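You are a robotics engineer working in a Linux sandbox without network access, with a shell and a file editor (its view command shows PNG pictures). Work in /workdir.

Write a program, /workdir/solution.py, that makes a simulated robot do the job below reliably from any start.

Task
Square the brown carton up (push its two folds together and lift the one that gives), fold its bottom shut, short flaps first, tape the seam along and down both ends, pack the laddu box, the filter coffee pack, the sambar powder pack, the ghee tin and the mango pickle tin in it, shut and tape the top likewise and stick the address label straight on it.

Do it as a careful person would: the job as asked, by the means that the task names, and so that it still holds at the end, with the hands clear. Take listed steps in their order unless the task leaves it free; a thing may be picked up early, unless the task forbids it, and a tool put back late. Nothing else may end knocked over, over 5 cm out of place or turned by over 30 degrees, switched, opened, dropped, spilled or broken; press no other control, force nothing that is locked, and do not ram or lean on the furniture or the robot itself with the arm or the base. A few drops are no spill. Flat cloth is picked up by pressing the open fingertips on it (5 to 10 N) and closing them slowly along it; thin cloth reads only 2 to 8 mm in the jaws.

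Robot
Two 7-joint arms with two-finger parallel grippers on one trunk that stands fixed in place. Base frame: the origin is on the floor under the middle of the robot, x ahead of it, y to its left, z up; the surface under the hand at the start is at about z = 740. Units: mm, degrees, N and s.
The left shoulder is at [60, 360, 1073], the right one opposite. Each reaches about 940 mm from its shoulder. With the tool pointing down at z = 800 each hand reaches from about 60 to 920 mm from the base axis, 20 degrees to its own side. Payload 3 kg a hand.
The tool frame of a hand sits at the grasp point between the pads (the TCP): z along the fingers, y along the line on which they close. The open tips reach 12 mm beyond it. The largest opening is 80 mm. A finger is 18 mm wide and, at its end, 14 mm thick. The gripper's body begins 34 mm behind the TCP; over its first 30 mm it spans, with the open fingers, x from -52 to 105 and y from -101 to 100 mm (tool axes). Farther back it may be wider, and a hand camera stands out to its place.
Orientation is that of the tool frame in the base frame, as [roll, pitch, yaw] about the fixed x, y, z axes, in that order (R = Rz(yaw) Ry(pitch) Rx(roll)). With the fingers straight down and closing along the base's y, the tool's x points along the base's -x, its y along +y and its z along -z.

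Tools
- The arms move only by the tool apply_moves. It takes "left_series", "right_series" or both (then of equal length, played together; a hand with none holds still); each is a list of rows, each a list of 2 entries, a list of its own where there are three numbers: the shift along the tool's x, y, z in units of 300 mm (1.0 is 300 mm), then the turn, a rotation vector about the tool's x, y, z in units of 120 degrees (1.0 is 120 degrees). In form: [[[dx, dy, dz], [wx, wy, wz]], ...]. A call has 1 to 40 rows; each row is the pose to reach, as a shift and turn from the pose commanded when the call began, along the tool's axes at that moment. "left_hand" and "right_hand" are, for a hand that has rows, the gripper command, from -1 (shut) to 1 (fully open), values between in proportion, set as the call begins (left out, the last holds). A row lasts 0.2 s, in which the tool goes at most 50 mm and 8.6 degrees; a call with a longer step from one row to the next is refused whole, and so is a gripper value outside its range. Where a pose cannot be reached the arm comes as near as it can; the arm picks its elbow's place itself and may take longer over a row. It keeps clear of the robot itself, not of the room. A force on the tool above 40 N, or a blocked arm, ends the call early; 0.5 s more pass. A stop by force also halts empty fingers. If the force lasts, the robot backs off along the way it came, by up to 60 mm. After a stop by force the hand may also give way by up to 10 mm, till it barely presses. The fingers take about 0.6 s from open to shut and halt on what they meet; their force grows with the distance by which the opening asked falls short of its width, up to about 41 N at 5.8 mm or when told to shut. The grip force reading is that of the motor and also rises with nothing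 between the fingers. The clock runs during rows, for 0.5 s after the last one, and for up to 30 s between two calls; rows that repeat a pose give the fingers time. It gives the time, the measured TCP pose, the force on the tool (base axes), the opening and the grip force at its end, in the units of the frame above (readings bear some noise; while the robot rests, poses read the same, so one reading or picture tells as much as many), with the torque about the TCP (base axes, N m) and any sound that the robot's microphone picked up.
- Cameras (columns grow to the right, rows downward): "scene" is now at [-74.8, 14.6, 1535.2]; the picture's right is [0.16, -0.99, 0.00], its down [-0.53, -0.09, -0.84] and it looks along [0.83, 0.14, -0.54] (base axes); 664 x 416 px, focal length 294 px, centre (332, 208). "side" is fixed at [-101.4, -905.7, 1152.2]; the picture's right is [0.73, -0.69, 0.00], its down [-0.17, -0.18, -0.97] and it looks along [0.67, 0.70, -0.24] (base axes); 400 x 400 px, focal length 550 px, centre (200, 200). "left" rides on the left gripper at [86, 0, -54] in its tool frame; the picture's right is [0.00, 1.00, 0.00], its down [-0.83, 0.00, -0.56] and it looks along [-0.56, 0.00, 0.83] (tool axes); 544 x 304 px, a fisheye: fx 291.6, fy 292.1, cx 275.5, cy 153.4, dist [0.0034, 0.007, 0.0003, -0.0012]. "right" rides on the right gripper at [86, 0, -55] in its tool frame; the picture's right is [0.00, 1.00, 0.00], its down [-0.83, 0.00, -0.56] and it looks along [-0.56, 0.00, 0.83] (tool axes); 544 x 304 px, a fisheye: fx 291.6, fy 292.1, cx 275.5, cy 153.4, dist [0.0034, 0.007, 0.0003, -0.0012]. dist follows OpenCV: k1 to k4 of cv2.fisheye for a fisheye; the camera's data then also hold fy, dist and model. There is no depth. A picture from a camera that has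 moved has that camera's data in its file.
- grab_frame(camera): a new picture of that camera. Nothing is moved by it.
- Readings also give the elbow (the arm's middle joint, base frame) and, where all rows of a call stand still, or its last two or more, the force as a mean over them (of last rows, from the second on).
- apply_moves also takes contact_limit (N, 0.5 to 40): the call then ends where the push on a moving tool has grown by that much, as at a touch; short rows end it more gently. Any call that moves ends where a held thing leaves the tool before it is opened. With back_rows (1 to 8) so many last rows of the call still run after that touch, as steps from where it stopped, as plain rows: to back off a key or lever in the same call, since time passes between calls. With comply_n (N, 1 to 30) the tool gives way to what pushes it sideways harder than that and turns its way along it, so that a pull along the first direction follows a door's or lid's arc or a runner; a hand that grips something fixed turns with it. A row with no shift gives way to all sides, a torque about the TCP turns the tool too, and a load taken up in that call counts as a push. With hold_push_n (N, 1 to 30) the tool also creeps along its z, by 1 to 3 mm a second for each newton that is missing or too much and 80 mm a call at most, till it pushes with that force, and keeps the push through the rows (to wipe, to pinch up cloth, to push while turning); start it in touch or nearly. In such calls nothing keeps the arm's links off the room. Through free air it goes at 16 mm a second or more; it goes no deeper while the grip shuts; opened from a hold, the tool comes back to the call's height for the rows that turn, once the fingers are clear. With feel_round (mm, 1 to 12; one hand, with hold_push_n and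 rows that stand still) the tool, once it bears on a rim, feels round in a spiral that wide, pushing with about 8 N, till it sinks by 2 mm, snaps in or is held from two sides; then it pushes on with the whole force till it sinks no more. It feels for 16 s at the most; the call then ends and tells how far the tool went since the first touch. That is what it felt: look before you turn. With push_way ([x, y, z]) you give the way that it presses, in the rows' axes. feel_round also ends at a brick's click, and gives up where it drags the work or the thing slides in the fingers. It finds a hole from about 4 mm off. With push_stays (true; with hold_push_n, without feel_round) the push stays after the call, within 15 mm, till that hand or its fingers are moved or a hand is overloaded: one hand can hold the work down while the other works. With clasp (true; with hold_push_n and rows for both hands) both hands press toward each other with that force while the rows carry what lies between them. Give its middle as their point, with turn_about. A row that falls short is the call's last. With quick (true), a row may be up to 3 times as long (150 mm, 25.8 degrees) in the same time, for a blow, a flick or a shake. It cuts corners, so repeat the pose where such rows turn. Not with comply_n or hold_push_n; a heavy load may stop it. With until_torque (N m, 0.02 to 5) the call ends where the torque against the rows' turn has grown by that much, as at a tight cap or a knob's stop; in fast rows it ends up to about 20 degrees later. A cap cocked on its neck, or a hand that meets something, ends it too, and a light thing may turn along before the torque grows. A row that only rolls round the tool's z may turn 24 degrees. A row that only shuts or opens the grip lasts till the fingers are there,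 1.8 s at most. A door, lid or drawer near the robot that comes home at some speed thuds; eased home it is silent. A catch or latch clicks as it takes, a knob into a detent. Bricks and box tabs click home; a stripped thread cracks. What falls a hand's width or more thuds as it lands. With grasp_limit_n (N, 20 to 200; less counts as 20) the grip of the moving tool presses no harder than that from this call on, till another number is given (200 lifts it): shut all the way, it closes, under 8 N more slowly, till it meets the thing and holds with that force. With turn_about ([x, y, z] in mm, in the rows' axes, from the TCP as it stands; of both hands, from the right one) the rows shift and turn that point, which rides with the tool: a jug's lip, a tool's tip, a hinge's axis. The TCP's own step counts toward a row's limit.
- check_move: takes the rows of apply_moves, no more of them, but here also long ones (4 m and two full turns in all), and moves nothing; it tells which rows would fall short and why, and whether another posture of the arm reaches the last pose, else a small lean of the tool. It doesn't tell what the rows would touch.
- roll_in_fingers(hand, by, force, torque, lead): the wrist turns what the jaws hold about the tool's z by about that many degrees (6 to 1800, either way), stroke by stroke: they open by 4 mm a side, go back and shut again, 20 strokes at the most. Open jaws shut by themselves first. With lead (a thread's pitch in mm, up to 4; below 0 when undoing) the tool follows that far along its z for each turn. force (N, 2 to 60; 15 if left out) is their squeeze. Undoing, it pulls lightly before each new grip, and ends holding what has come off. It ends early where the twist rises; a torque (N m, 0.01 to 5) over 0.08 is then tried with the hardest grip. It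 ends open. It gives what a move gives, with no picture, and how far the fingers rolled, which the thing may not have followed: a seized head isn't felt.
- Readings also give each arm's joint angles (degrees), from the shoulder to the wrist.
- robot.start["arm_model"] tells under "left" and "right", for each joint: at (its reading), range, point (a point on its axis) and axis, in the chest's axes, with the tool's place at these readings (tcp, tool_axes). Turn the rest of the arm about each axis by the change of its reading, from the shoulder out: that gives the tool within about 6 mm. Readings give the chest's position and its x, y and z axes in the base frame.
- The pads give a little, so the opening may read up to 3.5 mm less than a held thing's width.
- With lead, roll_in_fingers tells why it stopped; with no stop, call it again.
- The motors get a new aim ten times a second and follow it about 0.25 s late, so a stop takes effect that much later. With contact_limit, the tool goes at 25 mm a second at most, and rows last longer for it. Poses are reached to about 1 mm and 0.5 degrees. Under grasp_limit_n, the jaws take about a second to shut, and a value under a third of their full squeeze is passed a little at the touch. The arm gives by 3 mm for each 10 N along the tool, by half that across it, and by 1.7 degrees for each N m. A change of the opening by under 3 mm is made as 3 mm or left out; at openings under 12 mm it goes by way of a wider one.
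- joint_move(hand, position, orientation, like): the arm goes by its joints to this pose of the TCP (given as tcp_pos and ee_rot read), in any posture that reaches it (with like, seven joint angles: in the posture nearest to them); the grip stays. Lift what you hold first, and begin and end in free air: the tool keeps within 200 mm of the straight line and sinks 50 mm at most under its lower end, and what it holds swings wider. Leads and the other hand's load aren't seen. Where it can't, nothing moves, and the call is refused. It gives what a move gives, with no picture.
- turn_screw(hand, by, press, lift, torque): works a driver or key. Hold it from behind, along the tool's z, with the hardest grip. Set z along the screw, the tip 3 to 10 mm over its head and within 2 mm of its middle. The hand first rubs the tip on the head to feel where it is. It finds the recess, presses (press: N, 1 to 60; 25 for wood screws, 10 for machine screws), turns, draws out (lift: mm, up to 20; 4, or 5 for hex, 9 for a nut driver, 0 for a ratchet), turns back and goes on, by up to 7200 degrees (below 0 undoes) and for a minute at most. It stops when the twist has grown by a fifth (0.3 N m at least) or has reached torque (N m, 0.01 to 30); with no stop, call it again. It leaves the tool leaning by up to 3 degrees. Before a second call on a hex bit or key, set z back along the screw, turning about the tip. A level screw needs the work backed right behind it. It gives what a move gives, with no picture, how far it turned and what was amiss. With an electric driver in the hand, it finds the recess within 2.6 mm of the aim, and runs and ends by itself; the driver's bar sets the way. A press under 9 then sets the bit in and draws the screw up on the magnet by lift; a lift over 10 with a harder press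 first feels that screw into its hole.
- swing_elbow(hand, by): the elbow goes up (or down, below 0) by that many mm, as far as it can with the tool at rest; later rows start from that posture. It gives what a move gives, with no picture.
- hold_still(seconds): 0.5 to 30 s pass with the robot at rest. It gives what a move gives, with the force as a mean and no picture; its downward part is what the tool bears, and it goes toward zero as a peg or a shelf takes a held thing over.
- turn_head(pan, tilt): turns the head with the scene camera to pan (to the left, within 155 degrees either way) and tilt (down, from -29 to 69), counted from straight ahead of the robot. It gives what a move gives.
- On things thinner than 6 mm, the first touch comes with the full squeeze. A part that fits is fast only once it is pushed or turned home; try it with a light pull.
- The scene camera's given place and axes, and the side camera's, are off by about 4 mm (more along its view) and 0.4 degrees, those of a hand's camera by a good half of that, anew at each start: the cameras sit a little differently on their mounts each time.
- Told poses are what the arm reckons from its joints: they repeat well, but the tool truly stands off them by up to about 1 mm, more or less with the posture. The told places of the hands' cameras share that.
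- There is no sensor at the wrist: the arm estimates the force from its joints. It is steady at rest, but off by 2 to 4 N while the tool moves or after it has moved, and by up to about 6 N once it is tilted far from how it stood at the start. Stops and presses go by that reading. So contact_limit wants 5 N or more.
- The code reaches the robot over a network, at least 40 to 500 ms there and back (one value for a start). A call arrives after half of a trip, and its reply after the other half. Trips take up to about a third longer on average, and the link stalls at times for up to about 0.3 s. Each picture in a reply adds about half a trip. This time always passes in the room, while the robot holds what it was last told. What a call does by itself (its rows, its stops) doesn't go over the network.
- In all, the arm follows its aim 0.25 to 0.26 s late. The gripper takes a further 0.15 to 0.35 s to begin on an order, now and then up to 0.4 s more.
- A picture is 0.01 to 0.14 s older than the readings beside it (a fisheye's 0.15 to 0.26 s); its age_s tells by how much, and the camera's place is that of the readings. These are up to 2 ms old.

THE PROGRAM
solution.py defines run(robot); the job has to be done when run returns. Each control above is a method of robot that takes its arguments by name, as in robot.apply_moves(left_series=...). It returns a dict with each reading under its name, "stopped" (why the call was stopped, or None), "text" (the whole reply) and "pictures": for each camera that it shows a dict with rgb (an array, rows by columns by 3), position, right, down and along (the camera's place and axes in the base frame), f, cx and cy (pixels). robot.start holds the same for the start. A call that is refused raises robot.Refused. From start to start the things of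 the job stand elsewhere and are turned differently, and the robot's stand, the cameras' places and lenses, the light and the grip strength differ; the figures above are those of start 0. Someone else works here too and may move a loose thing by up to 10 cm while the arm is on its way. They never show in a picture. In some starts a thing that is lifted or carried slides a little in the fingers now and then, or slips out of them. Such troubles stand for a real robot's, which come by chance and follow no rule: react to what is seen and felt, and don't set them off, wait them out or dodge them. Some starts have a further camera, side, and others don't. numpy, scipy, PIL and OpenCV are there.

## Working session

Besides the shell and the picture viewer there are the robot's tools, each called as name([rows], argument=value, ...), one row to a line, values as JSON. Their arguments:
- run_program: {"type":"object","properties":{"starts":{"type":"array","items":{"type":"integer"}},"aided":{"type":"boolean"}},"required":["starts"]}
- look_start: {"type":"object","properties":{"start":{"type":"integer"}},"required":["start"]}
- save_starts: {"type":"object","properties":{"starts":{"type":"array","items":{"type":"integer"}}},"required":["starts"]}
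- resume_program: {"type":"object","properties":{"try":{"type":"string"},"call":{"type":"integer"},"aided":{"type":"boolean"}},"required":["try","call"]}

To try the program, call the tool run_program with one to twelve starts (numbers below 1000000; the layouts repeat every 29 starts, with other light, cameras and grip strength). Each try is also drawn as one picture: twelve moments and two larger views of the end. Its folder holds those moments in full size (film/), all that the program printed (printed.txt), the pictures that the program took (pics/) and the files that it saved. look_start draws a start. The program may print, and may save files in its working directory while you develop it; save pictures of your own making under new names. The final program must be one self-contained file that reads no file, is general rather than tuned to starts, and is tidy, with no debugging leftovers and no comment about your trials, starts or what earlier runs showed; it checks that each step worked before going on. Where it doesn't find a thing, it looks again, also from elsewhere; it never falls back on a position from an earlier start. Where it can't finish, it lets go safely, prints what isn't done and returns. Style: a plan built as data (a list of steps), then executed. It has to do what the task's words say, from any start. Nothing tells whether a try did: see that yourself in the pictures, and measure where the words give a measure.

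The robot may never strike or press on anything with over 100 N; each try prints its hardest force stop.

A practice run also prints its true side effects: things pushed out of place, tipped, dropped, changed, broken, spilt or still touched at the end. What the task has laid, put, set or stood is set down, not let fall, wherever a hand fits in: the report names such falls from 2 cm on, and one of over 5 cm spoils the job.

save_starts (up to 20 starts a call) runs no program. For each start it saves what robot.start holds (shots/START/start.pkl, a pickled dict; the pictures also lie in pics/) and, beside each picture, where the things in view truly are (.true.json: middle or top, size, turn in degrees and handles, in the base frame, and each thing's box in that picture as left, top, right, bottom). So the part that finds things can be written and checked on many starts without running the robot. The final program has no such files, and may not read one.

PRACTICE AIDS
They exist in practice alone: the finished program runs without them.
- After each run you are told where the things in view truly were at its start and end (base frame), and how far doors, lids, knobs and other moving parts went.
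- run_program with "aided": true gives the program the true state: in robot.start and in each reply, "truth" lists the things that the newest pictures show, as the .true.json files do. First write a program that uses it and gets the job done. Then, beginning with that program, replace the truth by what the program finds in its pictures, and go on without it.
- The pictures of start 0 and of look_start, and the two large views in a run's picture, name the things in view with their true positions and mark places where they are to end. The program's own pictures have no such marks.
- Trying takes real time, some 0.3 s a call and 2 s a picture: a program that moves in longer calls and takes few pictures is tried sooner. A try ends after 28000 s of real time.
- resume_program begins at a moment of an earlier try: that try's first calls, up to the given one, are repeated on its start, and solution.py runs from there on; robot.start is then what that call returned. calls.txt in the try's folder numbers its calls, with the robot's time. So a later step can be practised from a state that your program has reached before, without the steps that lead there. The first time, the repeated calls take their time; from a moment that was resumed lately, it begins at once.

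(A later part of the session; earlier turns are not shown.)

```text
truly, at the start (base frame, mm): brown carton middle [715.0, -65.0, 742.0], turned -90.0 degrees; laddu box middle [630.0, 240.0, 757.0], turned 2.0 degrees; brown carton inside top [670.0, -65.0, 818.0], turned -90.0 degrees; filter coffee pack middle [630.0, 130.0, 758.0], turned 2.0 degrees; sambar powder pack middle [775.0, 240.0, 755.0], turned 2.0 degrees; ghee tin middle [755.0, 135.0, 760.0], turned -90.0 degrees; mango pickle tin middle [850.0, 135.0, 760.0], turned -90.0 degrees; address label middle [920.0, -310.0, 815.0], turned -90.0 degrees; brown carton back bottom flap middle [626.0, -215.0, 751.0], turned to 0.0 degrees (shut 90.0, open 0.0); brown carton right bottom flap middle [630.0, -250.0, 744.0], turned to -0.0 degrees (shut 90.0, open 0.0); brown carton front bottom flap middle [626.0, -65.0, 742.0], turned to 0.0 degrees (shut 90.0, open 0.0); brown carton left bottom flap middle [630.0, -30.0, 748.0], turned to 0.0 degrees (shut 90.0, open 0.0); brown carton back wall middle [715.0, -215.0, 751.0], turned to 178.0 degrees (shut 90.0, open 0.0); brown carton right wall middle [715.0, -251.0, 744.0], turned to 2.0 degrees (shut 90.0, open 0.0); brown carton left wall middle [715.0, -30.0, 748.0], turned to 2.0 degrees (shut 90.0, open 0.0); brown carton back top flap middle [804.0, -215.0, 751.0], turned to 0.0 degrees (shut 90.0, open 0.0)
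truly, at the end (base frame, mm): brown carton middle [749.0, -126.0, 792.0], turned -96.0 degrees; laddu box middle [673.0, -166.0, 765.0], turned -5.0 degrees; brown carton inside top [672.0, -118.0, 748.0], turned -96.0 degrees; filter coffee pack middle [681.0, -79.0, 765.0], turned -5.0 degrees; sambar powder pack middle [682.0, -80.0, 798.0], turned -5.0 degrees; ghee tin middle [642.0, -157.0, 802.0], turned -87.0 degrees; mango pickle tin middle [700.0, -163.0, 802.0], turned -85.0 degrees; address label middle [636.0, -119.0, 845.0], turned -6.0 degrees; brown carton right top flap middle [663.0, -194.0, 839.0], turned to 89.7 degrees (shut 90.0, open 0.0); brown carton left top flap middle [681.0, -47.0, 839.0], turned to 89.7 degrees (shut 90.0, open 0.0); brown carton right wall middle [660.0, -232.0, 792.0], turned to 87.9 degrees (shut 90.0, open 0.0); brown carton back top flap middle [633.0, -119.0, 843.0], turned to 90.0 degrees (shut 90.0, open 0.0); brown carton front top flap middle [711.0, -122.0, 843.0], turned to 90.0 degrees (shut 90.0, open 0.0); brown carton left wall middle [683.0, -9.0, 792.0], turned to 87.9 degrees (shut 90.0, open 0.0); brown carton back wall middle [595.0, -115.0, 792.0], turned to 92.1 degrees (shut 90.0, open 0.0); brown carton right bottom flap middle [663.0, -194.0, 745.0], turned to 89.7 degrees (shut 90.0, open 0.0)
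truly, parts that move: brown carton back bottom flap turns from 90 (shut) to 0 (open) degrees: 0 at the start, 0 to 90.3 on the way, 90 at the end; brown carton right bottom flap turns from 90 (shut) to 0 (open) degrees: -0 at the start, -0.1 to 144.5 on the way, 89.7 at the end; brown carton front bottom flap turns from 90 (shut) to 0 (open) degrees: 0 at the start, 0 to 90.3 on the way, 90 at the end; brown carton left bottom flap turns from 90 (shut) to 0 (open) degrees: 0 at the start, 0 to 131.2 on the way, 89.7 at the end; brown carton back wall turns from 90 (shut) to 0 (open) degrees: 178 at the start, 45 to 178 on the way, 92.1 at the end; brown carton right wall turns from 90 (shut) to 0 (open) degrees: 2 at the start, 2 to 135 on the way, 87.9 at the end; brown carton left wall turns from 90 (shut) to 0 (open) degrees: 2 at the start, 2 to 135 on the way, 87.9 at the end; brown carton back top flap turns from 90 (shut) to 0 (open) degrees: 0 at the start, -100.1 to 90.1 on the way, 90 at the end
Trouble in 'pack the laddu box': the fingers do not get round the laddu box
The carton is packed, taped and labelled.

start 2107: the program ran to its end; ended at 897 s after 382 calls; force stops 0; side effects: none; picture: runs/160_start2107/film.png
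truly, at the start (base frame, mm): brown carton middle [715.0, -65.0, 742.0], turned -90.0 degrees; laddu box middle [630.0, 240.0, 757.0], turned 2.0 degrees; brown carton inside top [670.0, -65.0, 818.0], turned -90.0 degrees; filter coffee pack middle [630.0, 130.0, 758.0], turned 2.0 degrees; sambar powder pack middle [775.0, 240.0, 755.0], turned 2.0 degrees; ghee tin middle [755.0, 135.0, 760.0], turned -90.0 degrees; mango pickle tin middle [850.0, 135.0, 760.0], turned -90.0 degrees; address label middle [920.0, -310.0, 815.0], turned -90.0 degrees; brown carton back bottom flap middle [626.0, -215.0, 751.0], turned to 0.0 degrees (shut 90.0, open 0.0); brown carton right bottom flap middle [630.0, -250.0, 744.0], turned to -0.0 degrees (shut 90.0, open 0.0); brown carton back wall middle [715.0, -215.0, 751.0], turned to 178.0 degrees (shut 90.0, open 0.0); brown carton right wall middle [715.0, -251.0, 744.0], turned to 2.0 degrees (shut 90.0, open 0.0); brown carton back top flap middle [804.0, -215.0, 751.0], turned to 0.0 degrees (shut 90.0, open 0.0); brown carton front bottom flap middle [626.0, -65.0, 742.0], turned to 0.0 degrees (shut 90.0, open 0.0); brown carton left bottom flap middle [630.0, -30.0, 748.0], turned to 0.0 degrees (shut 90.0, open 0.0); brown carton left wall middle [715.0, -30.0, 748.0], turned to 2.0 degrees (shut 90.0, open 0.0)
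truly, at the end (base frame, mm): brown carton middle [757.0, -129.0, 792.0], turned -95.0 degrees; laddu box middle [690.0, -165.0, 764.0], turned -4.0 degrees; brown carton inside top [681.0, -122.0, 748.0], turned -95.0 degrees; filter coffee pack middle [695.0, -82.0, 765.0], turned -4.0 degrees; sambar powder pack middle [693.0, -85.0, 798.0], turned -4.0 degrees; ghee tin middle [657.0, -162.0, 802.0], turned -80.0 degrees; mango pickle tin middle [716.0, -165.0, 802.0], turned -83.0 degrees; address label middle [649.0, -118.0, 845.0], turned -5.0 degrees; brown carton right top flap middle [673.0, -197.0, 839.0], turned to 89.7 degrees (shut 90.0, open 0.0); brown carton left top flap middle [688.0, -50.0, 839.0], turned to 89.7 degrees (shut 90.0, open 0.0); brown carton right wall middle [670.0, -235.0, 792.0], turned to 88.8 degrees (shut 90.0, open 0.0); brown carton back top flap middle [642.0, -122.0, 843.0], turned to 90.0 degrees (shut 90.0, open 0.0); brown carton front top flap middle [719.0, -126.0, 843.0], turned to 90.0 degrees (shut 90.0, open 0.0); brown carton left wall middle [690.0, -12.0, 792.0], turned to 88.8 degrees (shut 90.0, open 0.0); brown carton back wall middle [604.0, -118.0, 792.0], turned to 91.2 degrees (shut 90.0, open 0.0); brown carton right bottom flap middle [673.0, -197.0, 745.0], turned to 89.7 degrees (shut 90.0, open 0.0)
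truly, parts that move: brown carton back bottom flap turns from 90 (shut) to 0 (open) degrees: 0 at the start, 0 to 90.3 on the way, 90 at the end; brown carton right bottom flap turns from 90 (shut) to 0 (open) degrees: -0 at the start, -0.1 to 135.6 on the way, 89.7 at the end; brown carton back wall turns from 90 (shut) to 0 (open) degrees: 178 at the start, 45 to 178 on the way, 91.2 at the end; brown carton right wall turns from 90 (shut) to 0 (open) degrees: 2 at the start, 2 to 135 on the way, 88.8 at the end; brown carton back top flap turns from 90 (shut) to 0 (open) degrees: 0 at the start, -101.1 to 90 on the way, 90 at the end; brown carton front bottom flap turns from 90 (shut) to 0 (open) degrees: 0 at the start, 0 to 90.3 on the way, 90 at the end; brown carton left bottom flap turns from 90 (shut) to 0 (open) degrees: 0 at the start, 0 to 140.7 on the way, 89.7 at the end; brown carton left wall turns from 90 (shut) to 0 (open) degrees: 2 at the start, 2 to 135 on the way, 88.8 at the end
The carton is packed, taped and labelled.

start 2108: the program ran to its end; ended at 969 s after 404 calls; force stops 0; side effects: none; picture: runs/160_start2108/film.png
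truly, at the start (base frame, mm): brown carton middle [715.0, -65.0, 742.0], turned -90.0 degrees; laddu box middle [630.0, 240.0, 757.0], turned 2.0 degrees; brown carton inside top [670.0, -65.0, 818.0], turned -90.0 degrees; filter coffee pack middle [630.0, 130.0, 758.0], turned 2.0 degrees; sambar powder pack middle [775.0, 240.0, 755.0], turned 2.0 degrees; ghee tin middle [755.0, 135.0, 760.0], turned -90.0 degrees; mango pickle tin middle [850.0, 135.0, 760.0], turned -90.0 degrees; address label middle [920.0, -310.0, 815.0], turned -90.0 degrees; brown carton back bottom flap middle [626.0, -215.0, 751.0], turned to 0.0 degrees (shut 90.0, open 0.0); brown carton right bottom flap middle [630.0, -250.0, 744.0], turned to -0.0 degrees (shut 90.0, open 0.0); brown carton front bottom flap middle [626.0, -65.0, 742.0], turned to 0.0 degrees (shut 90.0, open 0.0); brown carton left bottom flap middle [630.0, -30.0, 748.0], turned to 0.0 degrees (shut 90.0, open 0.0); brown carton back wall middle [715.0, -215.0, 751.0], turned to 178.0 degrees (shut 90.0, open 0.0); brown carton right wall middle [715.0, -250.0, 744.0], turned to 2.0 degrees (shut 90.0, open 0.0); brown carton left wall middle [715.0, -30.0, 748.0], turned to 2.0 degrees (shut 90.0, open 0.0); brown carton back top flap middle [804.0, -215.0, 751.0], turned to 0.0 degrees (shut 90.0, open 0.0)
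truly, at the end (base frame, mm): brown carton middle [759.0, -125.0, 792.0], turned -95.0 degrees; laddu box middle [686.0, -167.0, 765.0], turned -4.0 degrees; brown carton inside top [682.0, -119.0, 748.0], turned -95.0 degrees; filter coffee pack middle [695.0, -80.0, 765.0], turned -3.0 degrees; sambar powder pack middle [695.0, -83.0, 798.0], turned -5.0 degrees; ghee tin middle [654.0, -158.0, 802.0], turned -75.0 degrees; mango pickle tin middle [713.0, -165.0, 802.0], turned -82.0 degrees; address label middle [650.0, -122.0, 845.0], turned -5.0 degrees; brown carton right top flap middle [676.0, -193.0, 839.0], turned to 89.7 degrees (shut 90.0, open 0.0); brown carton left top flap middle [689.0, -47.0, 839.0], turned to 89.7 degrees (shut 90.0, open 0.0); brown carton right wall middle [673.0, -232.0, 792.0], turned to 89.1 degrees (shut 90.0, open 0.0); brown carton back top flap middle [644.0, -118.0, 843.0], turned to 90.0 degrees (shut 90.0, open 0.0); brown carton front top flap middle [721.0, -122.0, 843.0], turned to 89.9 degrees (shut 90.0, open 0.0); brown carton left wall middle [691.0, -9.0, 792.0], turned to 89.1 degrees (shut 90.0, open 0.0); brown carton back wall middle [606.0, -115.0, 792.0], turned to 90.9 degrees (shut 90.0, open 0.0); brown carton right bottom flap middle [676.0, -193.0, 745.0], turned to 89.7 degrees (shut 90.0, open 0.0)
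truly, parts that move: brown carton back bottom flap turns from 90 (shut) to 0 (open) degrees: 0 at the start, 0 to 90.2 on the way, 90 at the end; brown carton right bottom flap turns from 90 (shut) to 0 (open) degrees: -0 at the start, -0.1 to 137.1 on the way, 89.7 at the end; brown carton front bottom flap turns from 90 (shut) to 0 (open) degrees: 0 at the start, 0 to 90.3 on the way, 90 at the end; brown carton left bottom flap turns from 90 (shut) to 0 (open) degrees: 0 at the start, 0 to 135.2 on the way, 89.7 at the end; brown carton back wall turns from 90 (shut) to 0 (open) degrees: 178 at the start, 45 to 178 on the way, 90.9 at the end; brown carton right wall turns from 90 (shut) to 0 (open) degrees: 2 at the start, 2 to 135 on the way, 89.1 at the end; brown carton left wall turns from 90 (shut) to 0 (open) degrees: 2 at the start, 2 to 135 on the way, 89.1 at the end; brown carton back top flap turns from 90 (shut) to 0 (open) degrees: 0 at the start, -100.2 to 90 on the way, 90 at the end
Trouble in 'pack the ghee tin': the ghee tin is not square in the jaws
The carton is packed, taped and labelled.

start 2109: the program ran to its end; ended at 909 s after 382 calls; force stops 0; side effects: none; picture: runs/160_start2109/film.png
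truly, at the start (base frame, mm): brown carton middle [715.0, -65.0, 742.0], turned -90.0 degrees; laddu box middle [630.0, 240.0, 757.0], turned 2.0 degrees; brown carton inside top [670.0, -65.0, 818.0], turned -90.0 degrees; filter coffee pack middle [630.0, 130.0, 758.0], turned 2.0 degrees; sambar powder pack middle [775.0, 240.0, 755.0], turned 2.0 degrees; ghee tin middle [755.0, 135.0, 760.0], turned -90.0 degrees; mango pickle tin middle [850.0, 135.0, 760.0], turned -90.0 degrees; address label middle [920.0, -310.0, 815.0], turned -90.0 degrees; brown carton back bottom flap middle [626.0, -215.0, 751.0], turned to 0.0 degrees (shut 90.0, open 0.0); brown carton right bottom flap middle [630.0, -250.0, 744.0], turned to -0.0 degrees (shut 90.0, open 0.0); brown carton front bottom flap middle [626.0, -65.0, 742.0], turned to 0.0 degrees (shut 90.0, open 0.0); brown carton back wall middle [715.0, -215.0, 751.0], turned to 178.0 degrees (shut 90.0, open 0.0); brown carton left bottom flap middle [630.0, -30.0, 748.0], turned to 0.0 degrees (shut 90.0, open 0.0); brown carton left wall middle [715.0, -30.0, 748.0], turned to 2.0 degrees (shut 90.0, open 0.0); brown carton back top flap middle [804.0, -215.0, 751.0], turned to 0.0 degrees (shut 90.0, open 0.0); red tape gun middle [744.0, -496.0, 769.0], turned 10.0 degrees
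truly, at the end (base frame, mm): brown carton middle [754.0, -125.0, 792.0], turned -93.0 degrees; laddu box middle [683.0, -166.0, 765.0], turned -2.0 degrees; brown carton inside top [678.0, -121.0, 748.0], turned -93.0 degrees; filter coffee pack middle [687.0, -80.0, 765.0], turned -3.0 degrees; sambar powder pack middle [686.0, -82.0, 798.0], turned -2.0 degrees; ghee tin middle [653.0, -161.0, 802.0], turned -80.0 degrees; mango pickle tin middle [711.0, -162.0, 802.0], turned -82.0 degrees; address label middle [643.0, -124.0, 845.0], turned -3.0 degrees; brown carton right top flap middle [674.0, -195.0, 839.0], turned to 89.9 degrees (shut 90.0, open 0.0); brown carton left top flap middle [682.0, -48.0, 839.0], turned to 89.9 degrees (shut 90.0, open 0.0); brown carton back top flap middle [639.0, -120.0, 843.0], turned to 90.2 degrees (shut 90.0, open 0.0); brown carton right wall middle [672.0, -233.0, 792.0], turned to 89.6 degrees (shut 90.0, open 0.0); brown carton left wall middle [683.0, -10.0, 792.0], turned to 89.6 degrees (shut 90.0, open 0.0); brown carton front top flap middle [716.0, -123.0, 843.0], turned to 90.2 degrees (shut 90.0, open 0.0); brown carton back wall middle [601.0, -118.0, 792.0], turned to 90.4 degrees (shut 90.0, open 0.0); brown carton right bottom flap middle [674.0, -195.0, 745.0], turned to 89.7 degrees (shut 90.0, open 0.0)
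truly, parts that move: brown carton back bottom flap turns from 90 (shut) to 0 (open) degrees: 0 at the start, 0 to 90.3 on the way, 90 at the end; brown carton right bottom flap turns from 90 (shut) to 0 (open) degrees: -0 at the start, -0.1 to 137.9 on the way, 89.7 at the end; brown carton front bottom flap turns from 90 (shut) to 0 (open) degrees: 0 at the start, 0 to 90.3 on the way, 90 at the end; brown carton back wall turns from 90 (shut) to 0 (open) degrees: 178 at the start, 45 to 178 on the way, 90.4 at the end; brown carton left bottom flap turns from 90 (shut) to 0 (open) degrees: 0 at the start, 0 to 137.3 on the way, 89.7 at the end; brown carton left wall turns from 90 (shut) to 0 (open) degrees: 2 at the start, 2 to 135 on the way, 89.6 at the end; brown carton back top flap turns from 90 (shut) to 0 (open) degrees: 0 at the start, -100.7 to 90.3 on the way, 90.2 at the end; brown carton left top flap turns from 90 (shut) to 0 (open) degrees: 0 at the start, -103.4 to 101.4 on the way, 89.9 at the end
The carton is packed, taped and labelled.
```

```bash
cd /workdir; md5sum solution.py; cat runs/160_start2100/calls.txt | cut -c1-260 | tail -60; ls runs/160_start2100/pics | tail -30
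```

```text
5f2511881caf5f568ce98285ebc3f619  solution.py
29 43.6 s apply_moves
30 48.9 s joint_move
31 49.7 s joint_move
32 51.6 s apply_moves
33 51.7 s grab_frame
34 51.8 s grab_frame
35 56.1 s apply_moves
36 57.9 s apply_moves
37 59.8 s apply_moves
38 61.2 s apply_moves
39 64.4 s apply_moves
40 64.4 s grab_frame
41 64.5 s grab_frame
42 68.7 s apply_moves
43 71.5 s apply_moves
44 75.5 s apply_moves
45 80.2 s apply_moves
46 82.4 s apply_moves
47 87.4 s apply_moves
48 91.0 s apply_moves
49 93.5 s apply_moves
50 95.1 s apply_moves
51 96.6 s apply_moves
52 99.8 s apply_moves
53 99.8 s grab_frame
54 100.0 s grab_frame
55 100.9 s apply_moves
56 101.0 s grab_frame
57 101.1 s grab_frame
58 105.9 s apply_moves
59 107.7 s apply_moves
60 111.2 s apply_moves
61 114.2 s apply_moves
62 115.8 s apply_moves
63 117.6 s apply_moves
64 119.3 s apply_moves
65 122.7 s apply_moves
66 124.4 s joint_move
67 127.9 s joint_move
68 130.2 s apply_moves
69 130.3 s grab_frame
70 130.4 s grab_frame
71 134.1 s apply_moves
72 134.9 s apply_moves
73 136.6 s apply_moves
74 137.4 s apply_moves
75 139.7 s joint_move
76 140.9 s joint_move
77 143.2 s apply_moves
78 143.3 s grab_frame
79 143.4 s grab_frame
80 145.6 s apply_moves
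81 145.7 s grab_frame
82 145.8 s grab_frame
83 148.4 s apply_moves
84 149.2 s apply_moves
85 150.7 s apply_moves
86 151.5 s apply_moves
87 154.2 s joint_move
88 155.7 s joint_move
035_left.json
035_left.png
041_left.json
041_left.png
042_right.json
042_right.png
050_left.json
050_left.png
051_right.json
051_right.png
068_left.json
068_left.png
069_right.json
069_right.png
071_left.json
071_left.png
072_right.json
072_right.png
088_left.json
088_left.png
089_right.json
089_right.png
098_left.json
098_left.png
099_right.json
099_right.png
102_left.json
102_left.png
103_right.json
103_right.png
```

View /workdir/runs/160_start2100/film.png

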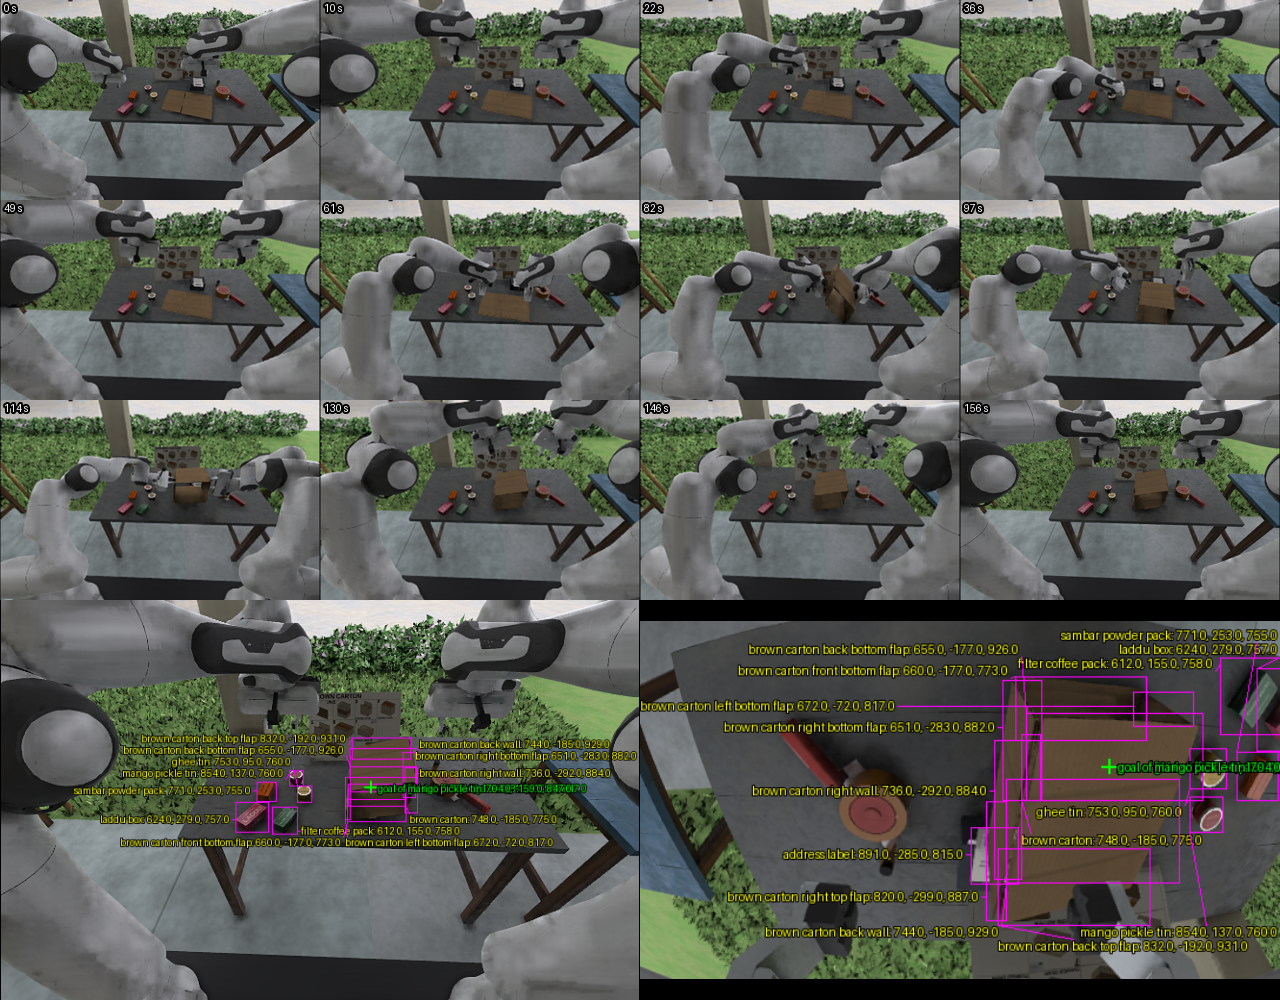

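```bash
cd /workdir; cat src/f_carton.py
```

```text
# ------------------------------------------------ squaring and turning over


def slide_flat_carton(job):
    """Press on the flat carton and slide it to where both hands reach its folds well."""
    body = job.body

    def press(frame, *heights, **options):
        body.move(**{hand: [frame @ pose.moved(z=z) for z in heights] for hand, pose in pressing.items()}, **options)

    for _ in range(4):
        frame = sight_carton(job, FLAT).frame
        distance, angle = frame.gap(FLAT_SPOT)
        if distance < 10 and angle < 3:
            return
        pressing = {"left": Pose(vec(-35, 155, 19), axes(-Z, Y)), "right": Pose(vec(-35, -120, 19), axes(-Z, -Y))}
        if reach_of("left", frame @ pressing["left"])[0] > 785:
            pressing = {"right": pressing["right"].moved(y=120)}
            body.move(left=ASIDE)
        press(frame, 130, 14, jaws=50)
        press(frame, 0, mm=2.5)
        press(FLAT_SPOT, 0, mm=8, deg=2)
        press(FLAT_SPOT, 150)
        job.places["carton"] = FLAT_SPOT
    raise Trouble("the flat carton does not slide into place")


def at_folds(opening, squeeze, swing=None):
    """Fingertips at the flat carton's two folds as its lower crease opens and its long wall swings up."""
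    diagonal = np.hypot(220 + 150 * cos(opening), 150 * sin(opening))
    if swing is None:
        level = np.degrees(np.arcsin(150 * sin(opening) / diagonal))
        swing = level + (opening - level) * max(0, 1 - opening / 40)
    other = opening - swing
    drift = np.clip((opening - 20) / 70, 0, 1)
    crease = vec(-21 * drift, -35 - 110 * drift, 14)
    tips = (crease + vec(0, 220 * cos(swing) - squeeze, 220 * sin(swing)),
            crease + vec(0, squeeze - 150 * cos(other), 150 * sin(other)))
    tilts = np.clip(other - 36, 0, 50), np.clip(swing - 30, 0, 50) * (opening > 50)
    turns = [rot(X, -side * tilt) @ axes(-Z, side * Y) for side, tilt in zip((1, -1), tilts)]
    return [Pose(tip + 9 * turn[:, 0], turn) for tip, turn in zip(tips, turns)]


def raised(pair, height):
    return [pose.moved(z=height) for pose in pair]


def open_out(job):
    """Push the folds together, lift the left one, and bend the creases past square so that they stay."""
    body, frame = job.body, job.places["carton"]
    apart = at_folds(0, -12)
    body.move_both(frame, [raised(apart, 130), raised(apart, 25)], jaws=50)
    body.move_both(frame, [apart, at_folds(0, 14)], mm=5)
    body.move_both(frame, [at_folds(*step) for step in ((4, 14), (8, 12), (12, 9), (16, 6), (22, 3))], mm=4)
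    body.move_both(frame, [at_folds(opening, -1) for opening in range(30, 91, 10)], mm=10)

    def bend(*steps, **options):
        body.move_both(frame, [at_folds(opening, -2, swing) for opening, swing in steps], deg=4, **options)

    bend((100, 39), (110, 43), (120, 45), mm=8)
    bend((128, 46), (136, 47), (136, 46), mm=2, contact_limit=15)
    bend((133, 40), (127, 30), (118, 22), (112, 17), mm=8)
    left, right = at_folds(112, -2, 17)
    body.move(left=frame @ left.moved(y=30), mm=3)
    body.move_both(frame, [(left.moved(0, 60, 30), right.moved(0, -40, 20))], mm=10)
    body.move_both(frame, [(left.moved(0, 60, 130), right.moved(0, -40, 160))])
    job.places["carton"] = frame @ spot(-21, -35, 0, 0)


def square_up(job):
    """After a mishap the carton may lie flat or stand square already, so both are looked for."""
    try:
        if job.shapes["carton"] is FLAT:
            slide_flat_carton(job)
            open_out(job)
        skew, = sight_carton(job, TUBE).joints
    except Trouble as trouble:
        trouble.sought = {"carton": [FLAT, TUBE]}
        raise
    if abs(skew) > 65:
        raise Trouble("the carton has not stayed square")


def at_end_wall(side, tilt, roll, squeeze):
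    """Fingertips at an end wall, the hand tilt degrees below level and rolled about its own axis."""
    reach = HALF_LENGTH + 2 + 12 * cos(tilt) + 9 * sin(tilt) - squeeze
    return Pose(side * reach * Y, rot(X, side * tilt) @ rot(Y, roll) @ axes(-side * Y, -Z))


def shove(job, distance, height=65):
    """Push the carton along its seam, to the left or, below 0, to the right."""
    body, frame, side = job.body, job.places["carton"], -1 if distance > 0 else 1
    pushing = at_end_wall(side, 45, 0, 0).moved(z=height)
    hand, other = HANDS[::side]
    body.move(**{hand: [frame @ pushing.moved(0, 45 * side, 150), frame @ pushing.moved(y=25 * side)],
                 other: HOME[other].moved(y=-120 * side)}, jaws=60)
    body.move(**{hand: frame @ pushing.moved(y=distance)}, mm=8)
    body.move(**{hand: [frame @ pushing.moved(y=distance + 25 * side),
                        frame @ pushing.moved(0, distance + 45 * side, 200)]})
    job.places["carton"] = frame @ spot(0, distance, 0, 0)


def straighten(job, place, height):
    """Clasp the carton at its end walls, as level as the hands' cameras allow, and bring it to a place."""
    body, frame = job.body, job.places["carton"]

    def clasping(squeeze, lift=0, tilt=np.interp(height, (65, 105), (45, 7))):
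        return [at_end_wall(side, tilt, 0, squeeze).moved(z=height + lift) for side in (1, -1)]

    body.move_both(frame, [clasping(-50, 190, 50), clasping(-25, 70), clasping(-14)], jaws=40, mm=25)
    body.move_both(frame, [clasping(10)], mm=4)
    body.move_both(frame, [clasping(10, 12)], mm=4)
    body.move_both(place, [clasping(10, 12)], mm=8, deg=2)
    body.move_both(place, [clasping(10), clasping(-15)], mm=3)
    body.move_both(place, [clasping(-25, 70), clasping(-50, 220, 50)])
    job.places["carton"] = place
    body.go_home()


def turn_over(job, hold, landing, angle, tilt, opening, left_ahead=0):
    """Clasp the carton at the frame hold, roll it by the angle, and set it down with that frame at landing.

    With the left hand rolled 90 degrees ahead, its fingers lie one above the other and keep a tube square.
    """
    body, squeeze = job.body, 10

    def carry(*steps, **options):
        body.move(*[[frame @ at_end_wall(side, slope, roll + left_ahead * (side > 0), push)
                     for frame, slope, roll, push in steps] for side in (1, -1)], **options)

    carry((hold.moved(z=190), 50, 0, -50), (hold.moved(z=70), tilt, 0, -25), (hold, tilt, 0, -14), jaws=opening, mm=25)
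    carry((hold, tilt, 0, squeeze), mm=4)
    aloft = landing.level(TABLE + 208)
    carry((hold.moved(z=25), tilt, 0, squeeze), (aloft, tilt, 0, squeeze), mm=10, deg=3)
    carry(*[(aloft, tilt, roll, squeeze) for roll in range(45, angle + 1, 45)], mm=15)
    carry((landing.moved(z=10), tilt, angle, squeeze), mm=12)
    carry((landing.moved(z=-1), tilt, angle, squeeze), mm=2)
    carry((landing, tilt, angle, -15), mm=5)
    carry((landing.moved(z=50), 15, angle, -45), (landing.level(1100), 50, angle - 90, -90))
    body.go_home()


def stand_bottom_up(job):
    found = sight_carton(job, TUBE)
    aside = WORK_SPOT.p[1] - 22 - found.frame.p[1] - found.joints[0] / 2
    if abs(aside) > 22:
        shove(job, aside)
        found = sight_carton(job, TUBE)
    skew, = found.joints
    height = np.sqrt(150 ** 2 - skew ** 2) - 23
    hold = found.frame @ spot(-21, 0.8 * skew, 0, height)
    landing = BOTTOM_SPOT @ spot(height - 79, 0, 0, 125.5 + 21)
    turn_over(job, hold, landing, 90, 2, {"left": 26, "right": 42}, left_ahead=90)
    expect_carton(job, BOTTOM_SPOT, UPTURNED_OPEN, "the carton does not stand bottom up")


def turn_upright(job):
    hold = sight_carton(job, UPTURNED_SHUT).frame @ spot(0, 0, 0, UPTURNED_RIM + 2 - 75)
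    turn_over(job, hold, WORK_SPOT @ spot(0, 0, 0, 75), 180, 7, 40)
    expect_carton(job, WORK_SPOT, UPRIGHT_OPEN, "the carton does not stand upright")
```

```bash
cd /workdir; ls runs/160_start2100/ runs/160_start2100/film; python3 tools/mont.py v/a.png 2 1.3 runs/160_start2100/pics/071_left.png runs/160_start2100/pics/072_right.png runs/160_start2100/pics/088_left.png runs/160_start2100/pics/089_right.png runs/160_start2100/pics/102_left.png runs/160_start2100/pics/103_right.png; cat src/d_body.py
```

```text
runs/160_start2100/:
calls.txt
film
film.png
pics
printed.txt
solution.py

runs/160_start2100/film:
00_0s.png
01_10s.png
02_22s.png
03_36s.png
04_49s.png
05_61s.png
06_82s.png
07_97s.png
08_114s.png
09_130s.png
10_146s.png
11_156s.png

# --------------------------------------------------------------------- robot

HOME = {"left": Pose(vec(600, 130, 1150), DOWN), "right": Pose(vec(600, -340, 1150), DOWN)}
ASIDE = Pose(vec(600, 480, 1150), DOWN)
HOME_JOINTS = {"left": [20, 4, 3, 101, 0, 74, 23], "right": [2, -4, 0, 111, 0, 72, 2]}
SHOULDER = {"left": vec(60, 360, 1073), "right": vec(60, -360, 1073)}
CAMERA_PLACE = vec(86, 0, -54.5)
HAND_SOLIDS = [block((-33, 33), (-106, 106), (-30, -110)), block((-56, 104), (-22, 22), (-30, -90)),
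               drum(0, 0, 52, (-100, -200))]
HAND_OUTLINE = np.vstack([block((-33, 33), np.linspace(-106, 106, 9), (-34,)),
                          block((-56, 70, 104), (-22, 22), (-34,))])


class Body:
    """The robot, moved along poses that are given in the base frame."""

    def __init__(self, robot):
        self.robot = robot
        self.reply = robot.start
        self.aim = {hand: self.pose(hand) for hand in HANDS}
        self.grey = {}

    def pose(self, hand):
        turn = Rotation.from_euler("xyz", self.reply[hand + "_ee_rot"], degrees=True)
        return Pose(vec(*self.reply[hand + "_tcp_pos"]), turn.as_matrix())

    def width(self, hand):
        return self.reply[hand + "_grip_width"]

    def heard(self, sound):
        return any(line.startswith("heard") and sound in line for line in self.reply["text"].splitlines())

    def move(self, left=None, right=None, jaws=None, mm=40, deg=8, hold=0, **options):
        """Take each hand through its pose or list of poses, by at most mm and deg a row.

        jaws is the opening of the hands that move, or one for each by name.
        Tells whether a contact_limit was met; any other stop is trouble.
        """
        ways = {hand: [self.aim[hand]] + (way if isinstance(way, list) else [way])
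                for hand, way in zip(HANDS, (left, right)) if way is not None}
        legs = max(len(way) for way in ways.values())
        ways = {hand: way + way[-1:] * (legs - len(way)) for hand, way in ways.items()}
        rows = []
        for leg in range(1, legs):
            gaps = np.array([way[leg - 1].gap(way[leg]) for way in ways.values()])
            count = max(1, int(np.ceil((gaps / (mm, deg)).max() - 1e-6)))
            rows += [{hand: way[leg - 1].towards(way[leg], (i + 1) / count) for hand, way in ways.items()}
                     for i in range(count)]
        rows += rows[-1:] * hold
        if jaws is not None:
            openings = jaws if isinstance(jaws, dict) else dict.fromkeys(ways, jaws)
            options.update({hand + "_hand": float(opening) / 40 - 1 for hand, opening in openings.items()})
        for first in range(0, len(rows), 40):
            if self.play(rows[first:first + 40], options):
                return True
        return False

    def play(self, rows, options):
        series = {}
        for hand in rows[0]:
            origin = self.aim[hand]
            series[hand + "_series"] = [[(origin.local(row[hand].p) / 300).tolist(),
                                         (turn_between(origin.R, row[hand].R) / 120).tolist()] for row in rows]
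        self.reply = self.robot.apply_moves(**series, **options)
        self.aim.update(rows[-1])
        stopped = self.reply["stopped"]
        short = [hand for hand in rows[0] if max(np.divide(self.aim[hand].gap(self.pose(hand)), (25, 12))) > 1]
        if stopped or short:
            self.aim = {hand: self.pose(hand) for hand in HANDS}
        if stopped and "contact_limit" not in options:
            raise Trouble(f"the arm stopped: {stopped}")
        if short and not stopped:
            raise Trouble(f"the {short[0]} hand fell short of its pose")
        return bool(stopped)

    def move_both(self, frame, pairs, **options):
        """Take both hands through pairs of poses that are given in a frame."""
        return self.move(*([frame @ pair[i] for pair in pairs] for i in (0, 1)), **options)

    def grip(self, hand, opening, hold=3, **options):
        self.move(**{hand: self.aim[hand]}, jaws=opening, hold=hold, **options)

    def drag(self, hand, pose, *shifts):
        """Lower the fingertips on a thing at about this pose, press, slide it by level shifts and rise."""
        self.move(**{hand: pose.moved(z=-4)}, mm=5, contact_limit=6)
        pose = self.aim[hand]
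        with suppress(Trouble):
            self.move(**{hand: [pose] * 3 + [pose.moved(*shift) for shift in shifts]}, mm=8,
                      hold_push_n=10, push_way=(-pose.R[2]).tolist())
        self.aim[hand] = self.pose(hand)
        self.move(**{hand: [self.aim[hand].moved(z=40), aloft(hand, self.aim[hand])]}, mm=25)
        self.take_stock(hand)

    def take_stock(self, hand):
        """With the hand in free air: a stop or a hard push may have shifted the pose that the robot counts from."""
        if max(np.divide(self.aim[hand].gap(self.pose(hand)), (3, 1.2))) > 1:
            self.aim[hand] = self.pose(hand)

    def go_home(self, *hands):
        """Bring raised hands to their rest and their usual posture, first the one that reaches farther across."""
        for hand in sorted(hands or HANDS, key=lambda hand: (self.aim[hand].p - HOME[hand].p)[1] / SHOULDER[hand][1]):
            euler = Rotation.from_matrix(HOME[hand].R).as_euler("xyz", degrees=True)
            self.reply = self.robot.joint_move(hand=hand, position=HOME[hand].p.tolist(),
                                               orientation=euler.tolist(), like=HOME_JOINTS[hand])
            self.aim[hand] = HOME[hand]
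            if self.reply["stopped"]:
                self.aim[hand] = self.pose(hand)
                raise Trouble(f"the arm stopped: {self.reply['stopped']}")

    def picture(self, camera, hidden=()):
        """A new picture in which both hands and these solids are masked out."""
        data = self.robot.grab_frame(camera=camera)["pictures"][camera]
        hidden = list(hidden)
        for hand in HANDS:
            half = self.width(hand) / 2
            finger = np.vstack([block((-13, 13), (half - 3, half + 18), (-9, 15)),
                                block((-15, 15), (half + 3, half + 32), (-34,))])
            solids = [finger, finger * (1, -1, 1)] + HAND_SOLIDS * (hand != camera)
            hidden += [self.pose(hand).at(solid) for solid in solids]
        picture = Picture(data, hidden, self.grey.get(camera))
        self.grey[camera] = picture.grey
        return picture


def reach_of(hand, frame):
    """How far a place is from a hand's shoulder, and in which direction."""
    x, y, _ = frame.p - SHOULDER[hand]
    return np.hypot(x, y), np.degrees(np.arctan2(y, x))


def overreach(hand, pose):
    """How far a pose lies beyond the arm's easy reach; the wrist is 207 mm behind the TCP and 88 mm off its axis."""
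    x, y, z = pose.local(SHOULDER[hand])
    return max(0, np.hypot(np.hypot(x, y) - 88, z + 207) - 702)


def drawn_in(hand, pose):
    """The pose, moved level toward the shoulder as far as the arm needs."""
    inward = rot(Z, reach_of(hand, pose)[1]) @ -X
    for _ in range(4):
        pose = pose.moved(*overreach(hand, pose) * inward)
    return pose


def leaning_out(hand, pose):
    """The pose with the fingers pointed away from the shoulder as far as the arm needs."""
    hinge = rot(Z, reach_of(hand, pose)[1]) @ -Y
    leaning = [Pose(pose.p, rot(hinge, lean) @ pose.R) for lean in range(0, 51, 5)]
    return min(leaning, key=lambda pose: overreach(hand, pose))


def aloft(hand, pose):
    return drawn_in(hand, pose.level(970))


def viewing(target, distance, heading=0, slant=24, bank=0):
    """The pose from which a hand's camera sees the target, slant degrees off the vertical."""
    turn = rot(Z, heading) @ rot(X, bank) @ rot(Y, 30 - slant)
    eye = target + turn @ vec(-sin(30), 0, cos(30)) * distance
    return Pose(eye - turn @ DOWN @ CAMERA_PLACE, turn @ DOWN)


def touching(turn, finger, point, normal):
    """The pose in which the fingertip, at finger along the tool's y, touches a plane at a point."""
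    depth = np.abs(turn.T @ normal) @ (9, 7, 7)
    return Pose(point + normal * depth - turn @ vec(0, finger, 5), turn)


def turn_camera_far(body, hand):
    """Roll the hand the way that its wrist allows."""
    if body.aim[hand].R[0, 0] < 0:
        side = 1 if hand == "left" else -1
        body.move(**{hand: Pose(HOME[hand].p + vec(30, 40 * side, -100), rot(Z, -90 * side) @ DOWN)})


def pressing_on(hand, top, twist=0):
    """The pose with the fingertips on a point, the camera on their far side unless twisted from there."""
    outward = rot(Z, reach_of(hand, Pose(top, DOWN))[1] + twist)
    return touching(leaning_out(hand, Pose(top, outward @ CAMERA_FAR)).R, 0, top, Z)


def drag_by_top(body, hand, pressing, shift):
    """Slide a thing over the table with the fingertips on its top."""
    turn_camera_far(body, hand)
    body.move(**{hand: [aloft(hand, pressing), drawn_in(hand, pressing.moved(z=40))]}, jaws=20)
    body.drag(hand, pressing, shift)
```

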